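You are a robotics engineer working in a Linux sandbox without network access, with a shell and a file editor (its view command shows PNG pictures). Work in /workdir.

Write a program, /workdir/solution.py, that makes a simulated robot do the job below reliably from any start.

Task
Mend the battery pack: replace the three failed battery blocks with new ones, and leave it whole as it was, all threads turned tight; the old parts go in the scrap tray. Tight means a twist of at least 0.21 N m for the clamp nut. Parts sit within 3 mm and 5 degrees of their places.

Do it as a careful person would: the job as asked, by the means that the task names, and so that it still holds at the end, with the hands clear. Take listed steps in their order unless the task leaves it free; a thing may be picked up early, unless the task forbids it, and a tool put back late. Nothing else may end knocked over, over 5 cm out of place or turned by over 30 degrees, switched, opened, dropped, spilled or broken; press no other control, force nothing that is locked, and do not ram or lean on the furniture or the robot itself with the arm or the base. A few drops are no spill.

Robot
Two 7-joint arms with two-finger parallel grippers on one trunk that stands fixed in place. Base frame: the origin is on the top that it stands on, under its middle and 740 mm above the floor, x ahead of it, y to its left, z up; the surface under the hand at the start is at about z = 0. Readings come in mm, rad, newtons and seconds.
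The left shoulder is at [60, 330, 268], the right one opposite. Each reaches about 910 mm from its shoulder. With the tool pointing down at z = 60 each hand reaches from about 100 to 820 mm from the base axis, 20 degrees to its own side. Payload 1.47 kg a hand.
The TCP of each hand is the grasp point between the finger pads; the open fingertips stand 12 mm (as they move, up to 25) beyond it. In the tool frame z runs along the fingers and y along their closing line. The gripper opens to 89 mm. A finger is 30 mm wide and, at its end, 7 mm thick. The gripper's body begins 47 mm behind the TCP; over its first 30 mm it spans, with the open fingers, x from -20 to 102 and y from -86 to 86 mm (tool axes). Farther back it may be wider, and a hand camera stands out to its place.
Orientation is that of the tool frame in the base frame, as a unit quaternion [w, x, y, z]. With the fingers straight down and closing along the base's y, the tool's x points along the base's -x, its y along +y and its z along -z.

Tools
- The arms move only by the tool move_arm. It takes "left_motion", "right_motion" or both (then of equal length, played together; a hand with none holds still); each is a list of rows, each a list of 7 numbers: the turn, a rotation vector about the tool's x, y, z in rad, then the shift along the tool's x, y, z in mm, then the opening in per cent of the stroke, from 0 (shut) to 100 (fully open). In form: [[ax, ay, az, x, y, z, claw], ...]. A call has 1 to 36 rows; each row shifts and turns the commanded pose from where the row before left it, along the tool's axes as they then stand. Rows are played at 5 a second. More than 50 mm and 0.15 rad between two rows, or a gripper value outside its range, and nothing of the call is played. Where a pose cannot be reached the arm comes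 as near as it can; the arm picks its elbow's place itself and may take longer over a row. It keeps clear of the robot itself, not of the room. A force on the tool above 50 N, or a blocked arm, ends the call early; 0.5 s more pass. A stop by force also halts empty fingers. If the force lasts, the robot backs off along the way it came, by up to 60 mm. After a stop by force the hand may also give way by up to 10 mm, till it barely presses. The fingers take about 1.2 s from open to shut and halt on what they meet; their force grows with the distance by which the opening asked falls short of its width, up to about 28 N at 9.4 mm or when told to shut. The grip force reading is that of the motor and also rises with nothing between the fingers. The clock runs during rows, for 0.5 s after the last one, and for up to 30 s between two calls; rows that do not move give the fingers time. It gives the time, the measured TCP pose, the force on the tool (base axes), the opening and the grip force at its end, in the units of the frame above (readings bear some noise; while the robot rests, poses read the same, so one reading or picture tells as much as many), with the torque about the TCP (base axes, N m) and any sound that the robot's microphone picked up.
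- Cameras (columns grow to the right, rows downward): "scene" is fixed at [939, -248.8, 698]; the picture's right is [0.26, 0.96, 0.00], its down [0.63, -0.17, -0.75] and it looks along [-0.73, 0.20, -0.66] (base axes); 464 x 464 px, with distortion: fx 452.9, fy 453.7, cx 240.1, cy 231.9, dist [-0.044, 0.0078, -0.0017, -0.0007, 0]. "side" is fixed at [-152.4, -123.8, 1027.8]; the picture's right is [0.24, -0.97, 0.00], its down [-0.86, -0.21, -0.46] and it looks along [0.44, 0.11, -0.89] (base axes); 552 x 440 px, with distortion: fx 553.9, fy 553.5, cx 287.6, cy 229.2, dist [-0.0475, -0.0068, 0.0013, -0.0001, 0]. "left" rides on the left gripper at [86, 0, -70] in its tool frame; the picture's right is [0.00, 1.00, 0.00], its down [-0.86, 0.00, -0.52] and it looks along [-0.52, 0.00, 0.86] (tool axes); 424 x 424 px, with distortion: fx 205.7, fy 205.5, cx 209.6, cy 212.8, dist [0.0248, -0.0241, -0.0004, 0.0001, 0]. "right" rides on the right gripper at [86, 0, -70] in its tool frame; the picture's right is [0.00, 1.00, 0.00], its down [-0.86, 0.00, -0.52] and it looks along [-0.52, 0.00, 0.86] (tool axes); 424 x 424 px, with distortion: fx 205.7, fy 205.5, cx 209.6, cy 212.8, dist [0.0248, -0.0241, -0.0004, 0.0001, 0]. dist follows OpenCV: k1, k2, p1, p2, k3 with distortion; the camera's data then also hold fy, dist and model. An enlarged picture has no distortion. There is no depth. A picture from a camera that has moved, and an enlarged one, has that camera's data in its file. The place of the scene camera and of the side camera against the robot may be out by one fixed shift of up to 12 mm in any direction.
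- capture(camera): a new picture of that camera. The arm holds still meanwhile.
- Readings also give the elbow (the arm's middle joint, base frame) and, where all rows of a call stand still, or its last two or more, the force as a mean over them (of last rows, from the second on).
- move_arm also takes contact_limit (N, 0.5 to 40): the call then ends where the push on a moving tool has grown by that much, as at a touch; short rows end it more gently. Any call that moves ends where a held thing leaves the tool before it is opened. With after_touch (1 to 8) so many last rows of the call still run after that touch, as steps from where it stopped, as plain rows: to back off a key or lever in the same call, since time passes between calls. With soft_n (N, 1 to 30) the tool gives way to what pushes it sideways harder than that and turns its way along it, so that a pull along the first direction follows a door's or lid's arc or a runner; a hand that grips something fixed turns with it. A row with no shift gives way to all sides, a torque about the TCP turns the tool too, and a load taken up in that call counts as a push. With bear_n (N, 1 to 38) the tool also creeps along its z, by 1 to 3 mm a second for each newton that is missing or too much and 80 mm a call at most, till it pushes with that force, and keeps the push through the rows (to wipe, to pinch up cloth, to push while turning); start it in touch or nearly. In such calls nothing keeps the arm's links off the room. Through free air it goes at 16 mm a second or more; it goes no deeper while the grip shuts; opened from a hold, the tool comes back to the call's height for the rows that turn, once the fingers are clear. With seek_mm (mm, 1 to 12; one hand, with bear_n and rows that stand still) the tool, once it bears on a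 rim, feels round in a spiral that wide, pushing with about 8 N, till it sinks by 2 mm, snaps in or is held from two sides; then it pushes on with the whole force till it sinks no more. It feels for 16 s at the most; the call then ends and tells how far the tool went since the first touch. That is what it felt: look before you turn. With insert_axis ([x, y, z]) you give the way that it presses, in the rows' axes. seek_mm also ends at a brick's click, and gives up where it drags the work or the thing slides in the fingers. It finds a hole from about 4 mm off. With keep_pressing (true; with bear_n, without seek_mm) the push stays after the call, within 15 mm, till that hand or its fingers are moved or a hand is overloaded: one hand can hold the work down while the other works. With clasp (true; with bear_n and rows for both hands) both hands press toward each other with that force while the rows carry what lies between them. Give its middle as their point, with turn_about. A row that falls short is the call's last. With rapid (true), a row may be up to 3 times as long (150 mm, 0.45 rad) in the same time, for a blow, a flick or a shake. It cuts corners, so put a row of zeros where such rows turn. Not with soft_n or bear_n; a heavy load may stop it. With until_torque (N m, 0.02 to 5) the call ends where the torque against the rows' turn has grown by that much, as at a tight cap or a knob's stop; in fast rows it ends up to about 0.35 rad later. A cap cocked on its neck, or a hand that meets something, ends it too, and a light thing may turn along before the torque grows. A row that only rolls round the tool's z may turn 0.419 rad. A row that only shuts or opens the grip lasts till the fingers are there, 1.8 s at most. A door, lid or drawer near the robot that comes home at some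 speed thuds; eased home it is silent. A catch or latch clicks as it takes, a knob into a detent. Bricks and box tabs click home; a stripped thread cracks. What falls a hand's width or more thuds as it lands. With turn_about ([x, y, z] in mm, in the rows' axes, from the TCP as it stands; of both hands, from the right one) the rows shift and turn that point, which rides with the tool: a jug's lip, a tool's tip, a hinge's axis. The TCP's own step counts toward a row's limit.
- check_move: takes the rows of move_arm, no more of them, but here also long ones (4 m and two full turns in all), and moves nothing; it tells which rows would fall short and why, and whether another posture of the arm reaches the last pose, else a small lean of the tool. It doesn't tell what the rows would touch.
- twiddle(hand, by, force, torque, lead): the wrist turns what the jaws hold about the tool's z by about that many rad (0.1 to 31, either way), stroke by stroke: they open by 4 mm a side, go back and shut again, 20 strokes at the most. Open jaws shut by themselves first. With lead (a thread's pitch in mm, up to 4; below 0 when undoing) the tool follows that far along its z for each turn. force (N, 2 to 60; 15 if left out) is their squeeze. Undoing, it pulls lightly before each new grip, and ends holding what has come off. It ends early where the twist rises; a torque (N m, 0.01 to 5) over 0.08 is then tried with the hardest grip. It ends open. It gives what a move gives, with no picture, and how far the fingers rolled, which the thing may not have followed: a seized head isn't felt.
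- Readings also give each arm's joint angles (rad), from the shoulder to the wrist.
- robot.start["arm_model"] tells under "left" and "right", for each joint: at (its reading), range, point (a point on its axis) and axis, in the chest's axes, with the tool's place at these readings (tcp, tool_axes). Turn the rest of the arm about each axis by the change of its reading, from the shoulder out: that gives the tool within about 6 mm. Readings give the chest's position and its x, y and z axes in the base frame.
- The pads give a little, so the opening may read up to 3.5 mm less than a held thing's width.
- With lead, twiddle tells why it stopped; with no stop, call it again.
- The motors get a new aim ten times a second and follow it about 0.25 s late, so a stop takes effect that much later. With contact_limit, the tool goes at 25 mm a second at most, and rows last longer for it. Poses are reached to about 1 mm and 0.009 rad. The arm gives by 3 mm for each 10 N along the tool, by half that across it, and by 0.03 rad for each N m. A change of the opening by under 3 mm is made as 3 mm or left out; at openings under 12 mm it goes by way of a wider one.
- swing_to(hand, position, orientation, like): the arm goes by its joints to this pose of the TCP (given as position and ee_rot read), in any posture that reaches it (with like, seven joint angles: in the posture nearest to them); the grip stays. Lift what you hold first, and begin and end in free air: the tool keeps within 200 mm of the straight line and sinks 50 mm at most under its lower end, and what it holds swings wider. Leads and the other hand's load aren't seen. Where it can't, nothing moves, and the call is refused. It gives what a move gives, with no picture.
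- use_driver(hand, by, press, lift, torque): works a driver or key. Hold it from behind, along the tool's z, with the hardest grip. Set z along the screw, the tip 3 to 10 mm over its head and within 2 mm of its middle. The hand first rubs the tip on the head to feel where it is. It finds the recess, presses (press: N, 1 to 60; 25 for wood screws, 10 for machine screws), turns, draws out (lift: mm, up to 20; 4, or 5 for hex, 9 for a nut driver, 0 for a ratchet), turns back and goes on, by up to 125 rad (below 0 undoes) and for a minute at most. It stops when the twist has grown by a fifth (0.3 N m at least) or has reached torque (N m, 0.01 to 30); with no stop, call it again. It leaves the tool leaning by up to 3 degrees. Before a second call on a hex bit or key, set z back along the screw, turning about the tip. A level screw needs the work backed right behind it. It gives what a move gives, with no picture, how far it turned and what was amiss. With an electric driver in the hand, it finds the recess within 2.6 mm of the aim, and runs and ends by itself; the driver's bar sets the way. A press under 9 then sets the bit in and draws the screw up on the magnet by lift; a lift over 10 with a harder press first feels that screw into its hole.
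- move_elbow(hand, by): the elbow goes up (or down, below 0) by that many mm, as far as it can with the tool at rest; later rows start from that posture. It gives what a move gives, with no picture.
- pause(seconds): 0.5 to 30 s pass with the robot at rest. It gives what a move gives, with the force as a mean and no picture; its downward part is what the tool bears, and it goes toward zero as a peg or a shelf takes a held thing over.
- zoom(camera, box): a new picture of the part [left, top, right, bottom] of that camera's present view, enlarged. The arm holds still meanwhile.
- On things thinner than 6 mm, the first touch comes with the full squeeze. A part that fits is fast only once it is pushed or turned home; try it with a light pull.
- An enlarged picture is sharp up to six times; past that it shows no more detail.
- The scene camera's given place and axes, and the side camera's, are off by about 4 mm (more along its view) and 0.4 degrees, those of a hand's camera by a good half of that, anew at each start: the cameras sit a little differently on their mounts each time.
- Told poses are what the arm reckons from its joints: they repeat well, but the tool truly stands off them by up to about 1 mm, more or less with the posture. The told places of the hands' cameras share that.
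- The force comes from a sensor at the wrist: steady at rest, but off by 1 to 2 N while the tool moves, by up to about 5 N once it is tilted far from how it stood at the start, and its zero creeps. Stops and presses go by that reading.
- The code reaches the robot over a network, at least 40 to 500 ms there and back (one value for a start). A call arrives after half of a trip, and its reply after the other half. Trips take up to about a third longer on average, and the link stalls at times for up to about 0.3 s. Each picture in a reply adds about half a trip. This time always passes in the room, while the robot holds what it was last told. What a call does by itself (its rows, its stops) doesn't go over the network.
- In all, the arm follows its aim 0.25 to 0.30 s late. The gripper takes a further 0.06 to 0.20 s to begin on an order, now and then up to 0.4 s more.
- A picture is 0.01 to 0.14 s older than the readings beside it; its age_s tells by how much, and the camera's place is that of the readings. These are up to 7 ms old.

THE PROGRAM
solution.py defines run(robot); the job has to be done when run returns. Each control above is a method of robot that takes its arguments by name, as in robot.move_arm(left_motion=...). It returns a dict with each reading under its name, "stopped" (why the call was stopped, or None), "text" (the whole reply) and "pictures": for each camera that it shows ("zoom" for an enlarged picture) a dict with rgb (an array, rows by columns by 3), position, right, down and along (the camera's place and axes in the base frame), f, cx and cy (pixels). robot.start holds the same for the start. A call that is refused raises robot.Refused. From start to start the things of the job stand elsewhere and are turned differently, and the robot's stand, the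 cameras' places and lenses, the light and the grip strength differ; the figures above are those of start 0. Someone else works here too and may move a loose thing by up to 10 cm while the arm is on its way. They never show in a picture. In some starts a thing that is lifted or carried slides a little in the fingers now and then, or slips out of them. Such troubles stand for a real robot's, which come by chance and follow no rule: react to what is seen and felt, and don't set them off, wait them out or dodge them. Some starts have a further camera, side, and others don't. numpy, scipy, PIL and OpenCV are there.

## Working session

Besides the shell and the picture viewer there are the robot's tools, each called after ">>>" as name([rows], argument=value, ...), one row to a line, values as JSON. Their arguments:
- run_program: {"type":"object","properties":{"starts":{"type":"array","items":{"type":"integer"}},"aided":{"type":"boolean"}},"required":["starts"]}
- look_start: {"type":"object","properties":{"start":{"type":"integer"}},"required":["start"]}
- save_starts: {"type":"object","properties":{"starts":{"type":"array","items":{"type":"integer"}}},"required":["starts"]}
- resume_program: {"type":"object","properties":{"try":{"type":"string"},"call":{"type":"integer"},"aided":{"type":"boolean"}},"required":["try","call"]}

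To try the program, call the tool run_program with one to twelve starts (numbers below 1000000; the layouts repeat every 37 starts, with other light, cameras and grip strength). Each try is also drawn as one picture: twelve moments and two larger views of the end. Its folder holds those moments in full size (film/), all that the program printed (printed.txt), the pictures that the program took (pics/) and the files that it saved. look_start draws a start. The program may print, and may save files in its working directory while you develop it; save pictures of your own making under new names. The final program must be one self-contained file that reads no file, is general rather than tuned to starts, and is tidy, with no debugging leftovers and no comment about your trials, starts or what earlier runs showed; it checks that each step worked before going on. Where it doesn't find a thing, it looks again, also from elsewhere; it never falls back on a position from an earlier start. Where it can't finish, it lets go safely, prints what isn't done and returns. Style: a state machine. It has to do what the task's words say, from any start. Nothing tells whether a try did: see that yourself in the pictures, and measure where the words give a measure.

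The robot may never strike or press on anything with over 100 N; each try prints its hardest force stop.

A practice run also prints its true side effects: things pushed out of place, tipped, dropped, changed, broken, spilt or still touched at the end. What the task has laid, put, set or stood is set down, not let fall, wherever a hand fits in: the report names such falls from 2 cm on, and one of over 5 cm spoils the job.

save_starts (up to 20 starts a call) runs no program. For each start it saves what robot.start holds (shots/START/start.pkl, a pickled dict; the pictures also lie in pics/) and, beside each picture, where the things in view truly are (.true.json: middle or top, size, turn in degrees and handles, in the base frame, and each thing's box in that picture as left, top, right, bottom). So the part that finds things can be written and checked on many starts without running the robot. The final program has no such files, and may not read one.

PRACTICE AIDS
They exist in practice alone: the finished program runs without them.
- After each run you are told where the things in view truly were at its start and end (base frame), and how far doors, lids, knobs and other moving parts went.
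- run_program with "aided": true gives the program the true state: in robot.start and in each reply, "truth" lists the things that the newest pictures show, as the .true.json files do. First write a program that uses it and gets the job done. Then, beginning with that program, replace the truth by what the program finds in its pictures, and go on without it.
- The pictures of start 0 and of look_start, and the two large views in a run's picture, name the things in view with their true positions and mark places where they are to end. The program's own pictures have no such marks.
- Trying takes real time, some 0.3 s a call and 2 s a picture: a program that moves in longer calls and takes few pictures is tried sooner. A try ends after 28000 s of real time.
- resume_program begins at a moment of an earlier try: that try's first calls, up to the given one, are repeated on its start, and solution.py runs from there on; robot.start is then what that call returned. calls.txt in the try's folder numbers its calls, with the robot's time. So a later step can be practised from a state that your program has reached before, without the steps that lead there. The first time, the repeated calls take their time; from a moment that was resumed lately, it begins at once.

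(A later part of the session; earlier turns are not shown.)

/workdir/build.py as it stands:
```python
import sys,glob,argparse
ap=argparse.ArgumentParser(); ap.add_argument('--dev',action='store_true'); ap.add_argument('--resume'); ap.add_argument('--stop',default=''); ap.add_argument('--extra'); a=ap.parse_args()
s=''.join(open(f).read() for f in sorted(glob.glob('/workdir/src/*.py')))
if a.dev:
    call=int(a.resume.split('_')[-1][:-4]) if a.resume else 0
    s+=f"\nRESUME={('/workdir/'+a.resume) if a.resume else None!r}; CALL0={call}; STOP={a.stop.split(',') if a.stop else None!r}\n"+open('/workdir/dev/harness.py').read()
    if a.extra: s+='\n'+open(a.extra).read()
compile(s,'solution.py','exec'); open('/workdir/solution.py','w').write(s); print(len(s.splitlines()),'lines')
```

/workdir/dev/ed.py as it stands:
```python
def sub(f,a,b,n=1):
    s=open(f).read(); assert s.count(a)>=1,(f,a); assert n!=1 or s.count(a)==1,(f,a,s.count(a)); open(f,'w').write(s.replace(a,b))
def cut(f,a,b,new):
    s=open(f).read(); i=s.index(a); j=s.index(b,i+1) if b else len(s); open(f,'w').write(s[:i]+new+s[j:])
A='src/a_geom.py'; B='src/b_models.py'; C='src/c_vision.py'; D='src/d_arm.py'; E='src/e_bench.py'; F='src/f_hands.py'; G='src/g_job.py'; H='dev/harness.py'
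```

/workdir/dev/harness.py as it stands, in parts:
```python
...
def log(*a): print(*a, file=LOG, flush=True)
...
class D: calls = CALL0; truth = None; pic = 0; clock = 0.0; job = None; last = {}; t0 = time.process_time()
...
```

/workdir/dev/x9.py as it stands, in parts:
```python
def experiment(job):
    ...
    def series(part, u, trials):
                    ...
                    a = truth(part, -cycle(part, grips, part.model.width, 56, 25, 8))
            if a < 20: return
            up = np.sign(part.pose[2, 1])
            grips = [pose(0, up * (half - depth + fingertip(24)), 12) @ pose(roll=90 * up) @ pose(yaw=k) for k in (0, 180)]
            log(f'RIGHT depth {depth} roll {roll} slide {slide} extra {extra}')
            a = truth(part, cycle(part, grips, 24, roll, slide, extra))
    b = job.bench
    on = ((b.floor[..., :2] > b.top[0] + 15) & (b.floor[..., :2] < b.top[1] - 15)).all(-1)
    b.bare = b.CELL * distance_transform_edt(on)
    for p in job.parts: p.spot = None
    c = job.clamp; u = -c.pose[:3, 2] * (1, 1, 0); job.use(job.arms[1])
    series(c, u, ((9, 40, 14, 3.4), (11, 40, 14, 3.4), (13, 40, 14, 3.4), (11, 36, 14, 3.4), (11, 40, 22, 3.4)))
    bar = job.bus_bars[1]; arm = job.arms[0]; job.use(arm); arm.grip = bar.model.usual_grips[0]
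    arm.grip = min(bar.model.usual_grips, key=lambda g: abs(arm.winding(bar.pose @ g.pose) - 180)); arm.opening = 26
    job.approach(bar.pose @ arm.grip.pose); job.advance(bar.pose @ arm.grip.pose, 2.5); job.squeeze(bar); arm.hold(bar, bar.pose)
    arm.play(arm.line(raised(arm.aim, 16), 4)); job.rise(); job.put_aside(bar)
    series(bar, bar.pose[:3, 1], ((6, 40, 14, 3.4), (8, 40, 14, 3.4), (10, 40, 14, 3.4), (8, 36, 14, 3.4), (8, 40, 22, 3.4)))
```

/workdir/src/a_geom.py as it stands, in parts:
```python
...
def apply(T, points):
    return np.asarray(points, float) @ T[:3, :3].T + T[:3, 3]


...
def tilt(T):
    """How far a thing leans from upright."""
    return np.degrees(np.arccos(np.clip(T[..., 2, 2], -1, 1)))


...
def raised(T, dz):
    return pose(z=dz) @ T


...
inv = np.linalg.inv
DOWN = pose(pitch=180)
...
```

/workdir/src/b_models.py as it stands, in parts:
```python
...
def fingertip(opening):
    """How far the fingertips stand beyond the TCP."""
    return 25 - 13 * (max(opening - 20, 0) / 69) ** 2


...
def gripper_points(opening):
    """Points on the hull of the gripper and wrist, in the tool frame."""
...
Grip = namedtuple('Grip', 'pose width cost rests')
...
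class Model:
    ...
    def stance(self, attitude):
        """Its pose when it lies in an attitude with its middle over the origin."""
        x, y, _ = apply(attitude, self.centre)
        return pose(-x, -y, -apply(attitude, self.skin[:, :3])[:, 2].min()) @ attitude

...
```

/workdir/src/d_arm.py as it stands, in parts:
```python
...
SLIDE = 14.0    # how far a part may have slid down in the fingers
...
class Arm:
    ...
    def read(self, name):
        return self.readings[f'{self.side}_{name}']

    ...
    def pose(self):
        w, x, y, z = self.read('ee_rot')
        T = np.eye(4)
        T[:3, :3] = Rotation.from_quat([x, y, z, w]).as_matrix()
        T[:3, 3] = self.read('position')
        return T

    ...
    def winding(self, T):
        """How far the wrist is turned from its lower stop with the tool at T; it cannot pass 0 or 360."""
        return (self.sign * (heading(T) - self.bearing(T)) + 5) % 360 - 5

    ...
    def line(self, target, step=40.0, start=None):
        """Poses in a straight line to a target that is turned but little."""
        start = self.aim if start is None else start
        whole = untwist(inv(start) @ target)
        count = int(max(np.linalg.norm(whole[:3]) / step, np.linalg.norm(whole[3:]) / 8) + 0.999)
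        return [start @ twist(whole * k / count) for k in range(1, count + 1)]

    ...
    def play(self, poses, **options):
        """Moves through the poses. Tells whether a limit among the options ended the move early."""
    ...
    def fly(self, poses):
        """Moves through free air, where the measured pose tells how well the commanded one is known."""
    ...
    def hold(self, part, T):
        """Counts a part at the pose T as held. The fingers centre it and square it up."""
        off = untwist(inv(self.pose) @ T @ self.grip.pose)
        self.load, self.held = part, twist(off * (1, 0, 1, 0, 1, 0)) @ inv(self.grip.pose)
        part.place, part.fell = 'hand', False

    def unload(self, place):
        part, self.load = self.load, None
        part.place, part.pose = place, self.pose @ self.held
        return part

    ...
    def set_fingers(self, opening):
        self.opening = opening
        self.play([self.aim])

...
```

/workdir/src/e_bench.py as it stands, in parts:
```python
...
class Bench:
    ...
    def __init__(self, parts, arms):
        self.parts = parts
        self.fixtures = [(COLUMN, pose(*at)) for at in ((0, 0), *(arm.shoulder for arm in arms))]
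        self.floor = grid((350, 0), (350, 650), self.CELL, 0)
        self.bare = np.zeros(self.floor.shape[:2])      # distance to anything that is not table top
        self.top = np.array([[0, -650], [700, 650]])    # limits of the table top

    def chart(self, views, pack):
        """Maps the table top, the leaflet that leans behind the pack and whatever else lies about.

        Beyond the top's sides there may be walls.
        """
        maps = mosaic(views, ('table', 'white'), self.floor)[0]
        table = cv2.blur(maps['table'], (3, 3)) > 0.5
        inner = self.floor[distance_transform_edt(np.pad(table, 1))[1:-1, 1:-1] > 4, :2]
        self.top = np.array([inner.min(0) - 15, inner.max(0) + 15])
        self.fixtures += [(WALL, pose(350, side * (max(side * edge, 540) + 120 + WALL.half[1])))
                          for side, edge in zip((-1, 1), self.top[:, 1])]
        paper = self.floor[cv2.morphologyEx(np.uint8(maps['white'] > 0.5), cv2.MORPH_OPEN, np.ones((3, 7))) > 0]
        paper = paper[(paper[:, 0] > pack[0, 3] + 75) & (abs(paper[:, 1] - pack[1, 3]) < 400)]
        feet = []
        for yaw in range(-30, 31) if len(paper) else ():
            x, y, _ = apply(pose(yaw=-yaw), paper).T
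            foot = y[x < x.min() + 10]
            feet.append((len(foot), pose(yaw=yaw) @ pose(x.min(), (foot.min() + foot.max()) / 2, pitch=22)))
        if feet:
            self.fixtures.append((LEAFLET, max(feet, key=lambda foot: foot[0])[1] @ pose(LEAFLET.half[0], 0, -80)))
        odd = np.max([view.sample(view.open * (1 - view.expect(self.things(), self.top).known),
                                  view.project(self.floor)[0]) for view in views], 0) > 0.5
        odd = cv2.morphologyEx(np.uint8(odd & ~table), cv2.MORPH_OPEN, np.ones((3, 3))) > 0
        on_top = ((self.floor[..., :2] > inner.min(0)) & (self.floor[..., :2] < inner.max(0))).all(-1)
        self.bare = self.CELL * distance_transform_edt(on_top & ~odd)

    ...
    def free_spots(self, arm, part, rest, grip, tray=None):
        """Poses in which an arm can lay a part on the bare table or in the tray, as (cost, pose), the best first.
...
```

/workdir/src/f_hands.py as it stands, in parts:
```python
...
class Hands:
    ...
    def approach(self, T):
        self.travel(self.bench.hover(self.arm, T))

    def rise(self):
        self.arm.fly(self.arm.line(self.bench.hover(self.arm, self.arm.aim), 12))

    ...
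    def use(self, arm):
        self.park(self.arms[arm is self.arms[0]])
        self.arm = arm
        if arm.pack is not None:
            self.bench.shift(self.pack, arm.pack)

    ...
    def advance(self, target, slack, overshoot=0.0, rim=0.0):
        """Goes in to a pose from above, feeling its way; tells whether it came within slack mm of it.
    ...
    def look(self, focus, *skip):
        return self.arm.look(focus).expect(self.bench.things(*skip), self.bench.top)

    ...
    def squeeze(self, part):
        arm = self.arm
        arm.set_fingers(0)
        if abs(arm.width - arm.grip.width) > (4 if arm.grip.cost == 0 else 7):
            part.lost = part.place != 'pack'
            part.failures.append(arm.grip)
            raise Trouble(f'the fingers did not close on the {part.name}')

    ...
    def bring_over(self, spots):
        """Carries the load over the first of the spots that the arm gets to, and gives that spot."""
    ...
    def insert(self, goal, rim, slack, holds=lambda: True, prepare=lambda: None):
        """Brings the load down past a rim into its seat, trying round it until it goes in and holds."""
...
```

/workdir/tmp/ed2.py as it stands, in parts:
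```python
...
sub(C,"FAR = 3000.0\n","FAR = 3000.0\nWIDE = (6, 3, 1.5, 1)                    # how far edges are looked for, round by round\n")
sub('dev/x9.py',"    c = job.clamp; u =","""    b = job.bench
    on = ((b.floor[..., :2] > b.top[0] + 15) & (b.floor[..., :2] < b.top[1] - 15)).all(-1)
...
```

```bash
cd /workdir && python - <<'EOF'
import sys; sys.path.insert(0,'dev')
from ed import *
cut('dev/x9.py',"    c = job.clamp; u =",None,"""    for bar, trials in ((job.clamp, ((9, 40, 14, 3.4), (11, 40, 14, 3.4), (13, 40, 14, 3.4), (11, 36, 14, 3.4), (11, 40, 22, 3.4))),
                        (job.bus_bars[0], ((6, 40, 14, 3.4), (8, 40, 14, 3.4), (10, 40, 14, 3.4), (8, 36, 14, 3.4), (8, 40, 22, 3.4)))):
        job.use(bar.arm)
        try: series(bar, bar.pose[:3, 1], trials)
        except Trouble as e: log('TROUBLE', e); job.arm.load = None; job.rise()
""")
sub(E,"""        self.bare = self.CELL * distance_transform_edt(on_top & ~odd)""","""        self.bare = self.CELL * np.minimum(distance_transform_edt(~odd), distance_transform_edt(on_top) / 2)""")
sub(E,"# distance to anything that is not table top","# room to anything unknown, and half that to the top's edge")
sub('dev/x9.py',"b.CELL * distance_transform_edt(on)","b.CELL * distance_transform_edt(on) / 2")
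EOF
python build.py --dev --resume runs/025_start12/state_179.pkl --extra dev/x9.py
```

```text
2044 lines
```

>>> resume_program(try="025_start12", call=179, aided=true)

```text
start 12: the program ran to its end; ended at 435 s after 37 calls; force stops 0; side effects: none; picture: runs/032_start12/film.png
truly, at the start (base frame, mm): battery block middle [195.0, 310.0, 33.0], turned -27.0 degrees; battery block middle [315.0, 103.0, 39.0], turned -90.0 degrees; battery block middle [86.0, 124.0, 33.0], turned -156.0 degrees; battery block middle [315.0, 19.0, 39.0], turned -90.0 degrees; battery block middle [315.0, -23.0, 39.0], turned -90.0 degrees; battery block middle [380.0, 272.0, 33.0], turned -78.0 degrees; clamp bar middle [315.0, 40.0, 80.0], turned -90.0 degrees; red bus bar middle [353.0, 40.0, 84.0], turned -90.0 degrees; black bus bar middle [277.0, 40.0, 84.0], turned -90.0 degrees; clamp nut middle [315.0, 180.0, 91.0], turned -90.0 degrees; clamp nut middle [315.0, -100.0, 91.0], turned -90.0 degrees; failed battery block middle [315.0, 145.0, 39.0], turned -90.0 degrees; failed battery block middle [315.0, 61.0, 39.0], turned -90.0 degrees; failed battery block middle [315.0, -65.0, 39.0], turned -90.0 degrees; scrap tray top [295.0, -290.0, 4.0], turned -90.0 degrees; scrap tray middle [295.0, -290.0, 20.0], turned -90.0 degrees
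truly, at the end (base frame, mm): battery block middle [195.0, 310.0, 33.0], turned -27.0 degrees; battery block middle [315.0, 103.0, 39.0], turned -90.0 degrees; battery block middle [86.0, 124.0, 33.0], turned -156.0 degrees; battery block middle [315.0, 19.0, 39.0], turned -90.0 degrees; battery block middle [315.0, -23.0, 39.0], turned -90.0 degrees; battery block middle [380.0, 272.0, 33.0], turned -78.0 degrees; clamp bar middle [176.0, 0.0, 12.0], turned -90.0 degrees; red bus bar middle [433.0, 372.0, 12.0], turned -165.0 degrees; black bus bar middle [277.0, 40.0, 84.0], turned -90.0 degrees; clamp nut middle [119.0, -86.0, 15.0], turned 53.0 degrees; clamp nut middle [499.0, -190.0, 15.0], turned 96.0 degrees; failed battery block middle [315.0, 145.0, 39.0], turned -90.0 degrees; failed battery block middle [315.0, 61.0, 39.0], turned -90.0 degrees; failed battery block middle [315.0, -65.0, 39.0], turned -90.0 degrees; scrap tray top [295.0, -290.0, 4.0], turned -90.0 degrees; scrap tray middle [295.0, -290.0, 20.0], turned -90.0 degrees
clock 435 calls 216
```

```bash
cd /workdir; cut -c1-230 runs/032_start12/log.txt
```

```text
180 356.8 l rest/fly n10  p[330.1, 499.9, 379.2] y-116.1 j42 F[-0.1  0.1  0.3] T0.02 w36.3
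TRUE clamp bar [195.0, 54.0, 12.0] -90.0 0
TIP
182 359.7 r POSTURE move_elbow travel/route p[330.5, -499.6, 380.7] j[ -4. -32. -19. 119. -10.  91.  -8.] e[-55.9, -340.2, 542.0]
183 364.7 r travel/fly n22  p[193.1, 53.9, 110.0] y-89.6 j-20 F[0.4 0.3 0.1] T-0.01 w24.3
184 366.3 r advance/fly n1  p[194.0, 53.2, 109.6] y-89.8 j-20 F[ 0.4  0.  -0.2] T-0.01 w24.3
185 369.7 r cycle/advance n9 [4] p[194.2, 52.3, 49.3] y-89.7 j-13 F[ 0.9 -0.1  1.4] T0.0 w24.3 stopped in row 9 (right hand): touch
186 370.8 r advance/feel n2 [9] p[194.5, 52.8, 49.3] y-89.8 j-13 F[ 0.5 -0.4  1.4] T-0.01 w24.3 stopped in row 2 (right hand): touch
187 372.0 r squeeze/set_fingers n1  p[194.4, 52.7, 49.2] y-89.8 j-13 F[0.5 0.2 0.2] T-0.01 w0.0
TROUBLE the fingers did not close on the clamp bar
188 373.6 r rise/fly n5  p[193.7, 52.3, 109.1] y-89.7 j-21 F[ 0.7  0.  -0.2] T-0.02 w0.0
189 378.8 r rest/fly n22  p[329.2, -501.1, 380.2] y167.3 j-9 F[ 0.6  0.4 -0.2] T-0.01 w0.0
TRUE red bus bar [375.0, 405.0, 12.0] -135.0 0
TIP
191 383.4 l travel/fly n10  p[375.1, 403.8, 108.9] y-134.8 j36 F[-0.4  0.4  0.3] T0.01 w28.5
192 384.2 l advance/fly n1  p[375.2, 403.8, 109.1] y-134.8 j36 F[0.  0.5 0.2] T0.01 w28.5
193 387.9 l cycle/advance n10 [4] p[375.3, 404.1, 31.8] y-134.8 j32 F[-0.1  0.4  0.4] T0.0 w28.5
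194 389.3 l squeeze/set_fingers n1  p[375.2, 404.1, 31.8] y-134.8 j32 F[-0.3  0.4  0.8] T0.0 w15.9
195 391.6 l rise/fly n8  p[375.1, 404.5, 128.0] y-134.8 j37 F[-0.1  0.2 -0.9] T0.0 w15.9
197 394.6 l travel/fly n9  p[446.3, 395.6, 114.3] y-164.8 j-63 F[ 0.4  1.1 -0.9] T-0.02 w15.9
   BRING_OVER [ 452.57  370.39    5.97 -165.  ] tilt 56
198 395.4 l advance/fly n1  p[445.9, 394.6, 113.8] y-164.8 j-63 F[ 0.6  1.1 -0.9] T-0.04 w15.9
199 399.8 l cycle/advance n13 [4] p[445.1, 396.0, 27.4] y-164.8 j-74 F[0.3 1.1 0.7] T-0.04 w15.9 stopped in row 13 (left hand): touch
TOUCH above 3.6 finger -0.3 lean 56 F [0.3, 1.1, 0.7]
200 401.0 l series/cycle n3  p[445.2, 397.4, 30.8] y-164.9 j-74 F[0.9 0.8 1.2] T-0.05 w24.0
201 404.2 l series/cycle n13  p[438.9, 421.7, 31.2] y-164.8 j-75 F[0.7 0.8 0. ] T-0.05 w24.3
202 407.3 l rise/fly n12  p[407.6, 537.5, 111.1] y-164.9 j-73 F[0.6 0.9 0.3] T-0.04 w24.3
TRUE red bus bar [452.0, 371.0, 12.0] -165.0 0
TIP
204 409.3 l POSTURE move_elbow travel/route p[407.6, 537.5, 111.2] j[-46.  25.  -8. 115.  43.  87. -61.] e[171.0, 457.1, 513.0]
205 412.0 l travel/fly n10  p[451.8, 370.1, 109.0] y-164.9 j8 F[-0.2  0.4  0.4] T0.01 w28.5
206 412.8 l advance/fly n1  p[451.7, 370.5, 109.2] y-164.9 j8 F[-0.1  0.3  0.5] T0.01 w28.5
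207 416.5 l cycle/advance n10 [4] p[452.4, 370.7, 31.1] y-164.9 j12 F[-0.3  0.2  0.3] T0.0 w28.5
208 417.9 l squeeze/set_fingers n1  p[452.3, 370.7, 31.0] y-164.9 j12 F[-0.3  0.4  0.6] T0.01 w15.9
209 420.2 l rise/fly n8  p[451.7, 370.6, 121.0] y-164.9 j8 F[-0.2  0.4 -0.9] T-0.01 w15.9
211 423.1 l travel/fly n9  p[426.2, 395.6, 113.5] y-165.1 j-59 F[ 0.5  0.7 -1.2] T-0.03 w15.9
   BRING_OVER [ 432.57  370.39    5.97 -165.  ] tilt 56
212 427.5 l cycle/advance n13 [4] p[426.3, 395.7, 27.5] y-165.2 j-69 F[0.3 1.7 0.4] T-0.04 w15.9 stopped in row 13 (left hand): touch
TOUCH above 4.2 finger -0.1 lean 56 F [0.3, 1.7, 0.4]
213 428.7 l series/cycle n3  p[426.0, 396.9, 31.2] y-165.3 j-68 F[1.  0.7 1.1] T-0.04 w24.0
214 432.0 l series/cycle n13  p[419.7, 421.2, 31.2] y-165.2 j-69 F[0.7 0.4 1.1] T-0.03 w24.0
215 435.0 l rise/fly n12  p[388.0, 537.0, 111.3] y-165.2 j-64 F[0.5 1.  0.2] T-0.04 w24.3
TRUE red bus bar [433.0, 372.0, 12.0] -165.0 0
```

```bash
cd /workdir && cat > dev/x9.py <<'EOF'
def experiment(job):
    R = D.robot
    def truth(part, u=None):
        job.arm.look(None)
        t = [t for t in D.truth if t['name'] == part.name]
        if not t: R.capture(camera='scene'); t = [t for t in D.truth if t['name'] == part.name]
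        t = t[0]; log('TRUE', part.name, t['centre'], t['yaw'], t.get('tilt'))
        Ts = [pose(*t['centre'], t['yaw']) @ pose(roll=k * (t.get('tilt') or 0)) @ pose(*-part.model.centre) for k in (1, -1)]
        part.pose = max(Ts, key=lambda T: T[:3, 2] @ u); part.place = 'astray'; part.lost = False
        return tilt(part.pose)
    def cycle(part, grips, width, roll, slide, extra=3.4, drop=0):
        arm = job.arm
        def rests_of(g): return [(0.5, T) for T in (part.model.stance(pose(roll=k * roll)) for k in (1, -1)) if (T @ g)[2, 2] < -0.5]
        def price(g):
            if not 20 < arm.winding(part.pose @ g) < 335: return 1e4
            return next(job.bench.free_spots(arm, part, rests_of(g)[0][1], g), (999,))[0]
        g = min(grips, key=price); rests = rests_of(g)
        arm.grip = Grip(g, width, 20, rests[:1]); arm.opening = width + 12
        job.approach(part.pose @ g); truth(part, part.pose[:3, 2]); job.approach(part.pose @ g)
        job.advance(part.pose @ g, 2.5); job.squeeze(part); arm.hold(part, part.pose); job.rise()
        spot = job.bring_over(s for _, s in job.bench.free_spots(arm, part, rests[0][1], inv(arm.held)))
        goal = spot @ inv(arm.held)
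        away = -goal[:3, 2] * (1, 1, 0); away /= np.linalg.norm(away)
        top = spot[:3, 2] * (1, 1, 0)
        if drop:
            arm.fly(arm.line(raised(goal, drop), 20)); arm.unload('astray'); arm.set_fingers(70); arm.play([arm.aim] * 3); job.rise()
            return top
        job.advance(goal, SLIDE, overshoot=6)
        low = apply(arm.pose, gripper_points(width))[:, 2].min()
        log(f'TOUCH above {(arm.pose - goal)[2, 3]:.1f} finger {low:.1f} lean {180 - tilt(arm.pose):.0f} F {arm.read("ft_force")}')
        arm.unload('astray')
        arm.opening = width + extra
        arm.play([pose(*(extra * 0.32 * away + (0, 0, extra * 0.39 + 0.3))) @ arm.aim] * 3)
        arm.play(arm.line(pose(*(slide * away)) @ arm.aim, 2))
        job.rise()
        return top
    def series(part, u, trials):
        half = part.model.half[1]
        a = truth(part, u)
        for depth, roll, slide, extra in trials:
            for drop in (25, 45, 70, 35, 55):
                if a < 20:
                    log('TIP', drop)
                    grips = [pose(z=part.model.height + 3, yaw=k) @ DOWN for k in (0, 180)]
                    a = truth(part, cycle(part, grips, part.model.width, 56, 25, 8, drop))
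            if a < 20 or a > 130: return
            up = np.sign(part.pose[2, 1])
            grips = [pose(0, up * (half - depth + fingertip(24)), 12) @ pose(roll=90 * up) @ pose(yaw=k) for k in (0, 180)]
            log(f'RIGHT depth {depth} roll {roll} slide {slide} extra {extra}')
            a = truth(part, cycle(part, grips, 24, roll, slide, extra))
    b = job.bench
    on = ((b.floor[..., :2] > b.top[0] + 15) & (b.floor[..., :2] < b.top[1] - 15)).all(-1)
    b.bare = b.CELL * distance_transform_edt(on) / 2
    for p in job.parts: p.spot = None
    for bar, trials in ((job.clamp, ((11, 40, 14, 3.4), (13, 40, 14, 3.4), (13, 36, 22, 3.4), (11, 40, 22, 3.4))),
                        (job.bus_bars[0], ((8, 45, 14, 3.4), (10, 45, 14, 3.4), (10, 50, 22, 3.4)))):
        job.use(bar.arm)
        try: series(bar, bar.pose[:3, 1], trials)
        except Trouble as e: log('TROUBLE', e); job.arm.load = None; job.rise()
EOF
python build.py --dev --resume runs/025_start12/state_179.pkl --extra dev/x9.py
```

```text
2048 lines
```

>>> resume_program(try="025_start12", call=179, aided=true)

```text
start 12: the program ran to its end; ended at 509 s after 82 calls; force stops 0; side effects: none; picture: runs/033_start12/film.png
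truly, at the start (base frame, mm): battery block middle [195.0, 310.0, 33.0], turned -27.0 degrees; battery block middle [315.0, 103.0, 39.0], turned -90.0 degrees; battery block middle [86.0, 124.0, 33.0], turned -156.0 degrees; battery block middle [315.0, 19.0, 39.0], turned -90.0 degrees; battery block middle [315.0, -23.0, 39.0], turned -90.0 degrees; battery block middle [380.0, 272.0, 33.0], turned -78.0 degrees; clamp bar middle [315.0, 40.0, 80.0], turned -90.0 degrees; red bus bar middle [353.0, 40.0, 84.0], turned -90.0 degrees; black bus bar middle [277.0, 40.0, 84.0], turned -90.0 degrees; clamp nut middle [315.0, 180.0, 91.0], turned -90.0 degrees; clamp nut middle [315.0, -100.0, 91.0], turned -90.0 degrees; failed battery block middle [315.0, 145.0, 39.0], turned -90.0 degrees; failed battery block middle [315.0, 61.0, 39.0], turned -90.0 degrees; failed battery block middle [315.0, -65.0, 39.0], turned -90.0 degrees; scrap tray top [295.0, -290.0, 4.0], turned -90.0 degrees; scrap tray middle [295.0, -290.0, 20.0], turned -90.0 degrees
truly, at the end (base frame, mm): battery block middle [195.0, 310.0, 33.0], turned -27.0 degrees; battery block middle [315.0, 103.0, 39.0], turned -90.0 degrees; battery block middle [86.0, 124.0, 33.0], turned -156.0 degrees; battery block middle [315.0, 19.0, 39.0], turned -90.0 degrees; battery block middle [315.0, -23.0, 39.0], turned -90.0 degrees; battery block middle [380.0, 272.0, 33.0], turned -78.0 degrees; clamp bar middle [175.0, 1.0, 12.0], turned -90.0 degrees; red bus bar middle [328.0, 441.0, 12.0], turned -15.0 degrees; black bus bar middle [277.0, 40.0, 84.0], turned -90.0 degrees; clamp nut middle [119.0, -86.0, 15.0], turned 53.0 degrees; clamp nut middle [499.0, -190.0, 15.0], turned 96.0 degrees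; failed battery block middle [315.0, 145.0, 39.0], turned -90.0 degrees; failed battery block middle [315.0, 61.0, 39.0], turned -90.0 degrees; failed battery block middle [315.0, -65.0, 39.0], turned -90.0 degrees; scrap tray top [295.0, -290.0, 4.0], turned -90.0 degrees; scrap tray middle [295.0, -290.0, 20.0], turned -90.0 degrees
clock 509 calls 261
```

```bash
cd /workdir; cut -c1-200 runs/033_start12/log.txt | grep -v "travel/fly\|advance/fly\|rise/fly\|POSTURE"
```

```text
180 356.8 l rest/fly n10  p[330.1, 499.8, 379.4] y-116.1 j42 F[-0.1  0.1  0.3] T0.02 w36.3
TRUE clamp bar [195.0, 54.0, 12.0] -90.0 0
TIP 25
TRUE clamp bar [195.0, 54.0, 12.0] -90.0 0
187 371.6 r cycle/advance n9 [4] p[193.8, 53.1, 49.5] y-89.6 j-13 F[ 0.2 -0.2  1.1] T0.01 w24.3 stopped in row 9 (right hand): touch
188 372.7 r advance/feel n2 [9] p[194.1, 52.9, 49.5] y-89.7 j-13 F[ 0.3 -0.2  0.5] T-0.01 w24.3 stopped in row 2 (right hand): touch
189 373.9 r squeeze/set_fingers n1  p[194.1, 52.9, 49.4] y-89.7 j-13 F[0.3 0.1 0.2] T-0.01 w0.0
TROUBLE the fingers did not close on the clamp bar
191 380.7 r rest/fly n22  p[328.5, -500.8, 380.8] y167.1 j-9 F[ 0.6  0.4 -0.2] T-0.01 w0.0
TRUE red bus bar [375.0, 405.0, 12.0] -135.0 0
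TIP 25
TRUE red bus bar [375.0, 405.0, 12.0] -135.0 0
197 390.8 l cycle/advance n10 [4] p[375.2, 404.7, 31.5] y-135.0 j33 F[-0.1  0.2  0.5] T0.01 w28.5
198 392.2 l squeeze/set_fingers n1  p[375.0, 404.8, 31.5] y-135.0 j33 F[-0.2  0.4  0.7] T0.01 w15.9
   BRING_OVER [ 452.57  370.39    5.97 -165.  ] tilt 56
202 398.8 l cycle/fly n4  p[445.6, 395.4, 48.2] y-165.2 j-72 F[ 0.6  1.6 -1. ] T-0.06 w15.9
203 400.4 l cycle/set_fingers n1  p[445.7, 395.1, 48.2] y-165.1 j-72 F[ 0.5  1.  -0.2] T-0.03 w69.9
204 401.7 l series/cycle n3  p[445.7, 395.1, 48.2] y-165.1 j-72 F[0.5 1.  0.1] T-0.04 w69.9
TRUE red bus bar [453.0, 368.0, 12.0] -165.0 0
TIP 45
TRUE red bus bar [453.0, 368.0, 12.0] -165.0 0
211 413.6 l cycle/advance n10 [4] p[453.1, 367.2, 31.2] y-164.9 j8 F[-0.1  0.2  0.2] T0.0 w27.9
212 415.0 l squeeze/set_fingers n1  p[453.8, 367.8, 31.0] y-164.9 j8 F[-0.   0.5  0.3] T0.03 w15.9
   BRING_OVER [ 432.57  370.39    5.97 -165.  ] tilt 56
216 421.1 l cycle/fly n3  p[427.2, 395.0, 68.5] y-165.4 j-67 F[ 0.5  1.2 -0.7] T-0.03 w15.9
217 422.7 l cycle/set_fingers n1  p[426.8, 395.2, 68.5] y-164.5 j-66 F[ 0.6  1.  -0.1] T-0.05 w69.9
218 424.0 l series/cycle n3  p[426.9, 395.2, 68.5] y-164.5 j-66 F[0.6 1.  0.2] T-0.06 w69.9
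TRUE red bus bar [426.0, 393.0, 8.0] -165.0 90
RIGHT depth 8 roll 45 slide 14 extra 3.4
TRUE red bus bar [426.0, 393.0, 8.0] -165.0 90
224 434.0 l cycle/advance n10 [4] p[426.5, 393.0, 32.8] y-164.9 j4 F[-0.2  0.1  0.6] T0.01 w36.0
225 435.2 l squeeze/set_fingers n1  p[426.5, 393.0, 32.8] y-164.9 j4 F[-0.2  0.2  0.5] T0.01 w24.0
   BRING_OVER [317.2  428.2    4.82 -15.  ] tilt 45
229 447.4 l cycle/advance n12 [4] p[319.8, 437.5, 31.9] y-14.7 j102 F[ 0.6  1.6 -0.1] T0.07 w24.0 stopped in row 12 (left hand): touch
TOUCH above 1.1 finger 0.8 lean 45 F [0.6, 1.6, -0.1]
230 448.6 l series/cycle n3  p[320.2, 437.9, 32.9] y-14.7 j102 F[ 0.1  1.  -0.4] T0.06 w27.3
231 450.7 l series/cycle n7  p[322.8, 451.8, 33.0] y-14.7 j102 F[-0.2  1.2 -0.6] T0.1 w27.3
TRUE red bus bar [313.0, 411.0, 8.0] -15.0 90
RIGHT depth 10 roll 45 slide 14 extra 3.4
TRUE red bus bar [313.0, 411.0, 8.0] -15.0 90
238 466.1 l cycle/advance n10 [4] p[312.8, 411.2, 30.5] y165.2 j-27 F[-0.1  0.3  0.6] T0.0 w36.3
239 467.5 l squeeze/set_fingers n1  p[312.7, 411.3, 30.6] y165.1 j-27 F[-0.4  0.2  0.3] T0.0 w24.0
   BRING_OVER [317.2  428.2    4.82 -15.  ] tilt 45
243 476.8 l cycle/advance n12 [4] p[318.8, 435.4, 30.1] y164.8 j-84 F[-0.1  1.6  0.5] T0.08 w24.0 stopped in row 12 (left hand): touch
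TOUCH above 0.8 finger -1.1 lean 45 F [-0.1, 1.6, 0.5]
244 478.0 l series/cycle n3  p[319.8, 436.7, 31.5] y165.0 j-84 F[-0.   1.  -0.2] T0.08 w27.3
245 480.1 l series/cycle n7  p[322.8, 450.0, 31.8] y165.0 j-84 F[ 0.2  1.  -0.4] T0.05 w27.3
TRUE red bus bar [313.0, 412.0, 8.0] -15.0 90
RIGHT depth 10 roll 50 slide 22 extra 3.4
TRUE red bus bar [313.0, 412.0, 8.0] -15.0 90
252 491.7 l cycle/advance n10 [4] p[313.2, 411.8, 30.8] y164.9 j-31 F[-0.2  0.6  0.2] T0.01 w36.3
253 492.9 l squeeze/set_fingers n1  p[313.2, 411.8, 30.8] y164.9 j-31 F[-0.3  0.4  0.3] T0.01 w24.0
   BRING_OVER [327.38 438.88   5.37 -15.  ] tilt 50
257 502.2 l cycle/advance n12 [4] p[329.8, 444.6, 31.3] y164.9 j-78 F[0.3 1.4 0.5] T0.08 w24.0 stopped in row 12 (left hand): touch
TOUCH above 0.8 finger -0.1 lean 40 F [0.3, 1.4, 0.5]
258 503.4 l series/cycle n3  p[330.0, 444.5, 32.6] y164.9 j-78 F[-0.3  0.9 -0.1] T0.07 w27.3
259 506.3 l series/cycle n11  p[335.8, 467.5, 34.3] y164.9 j-79 F[0.1 2.5 3.4] T0.06 w27.6
TRUE red bus bar [328.0, 441.0, 12.0] -15.0 0
```

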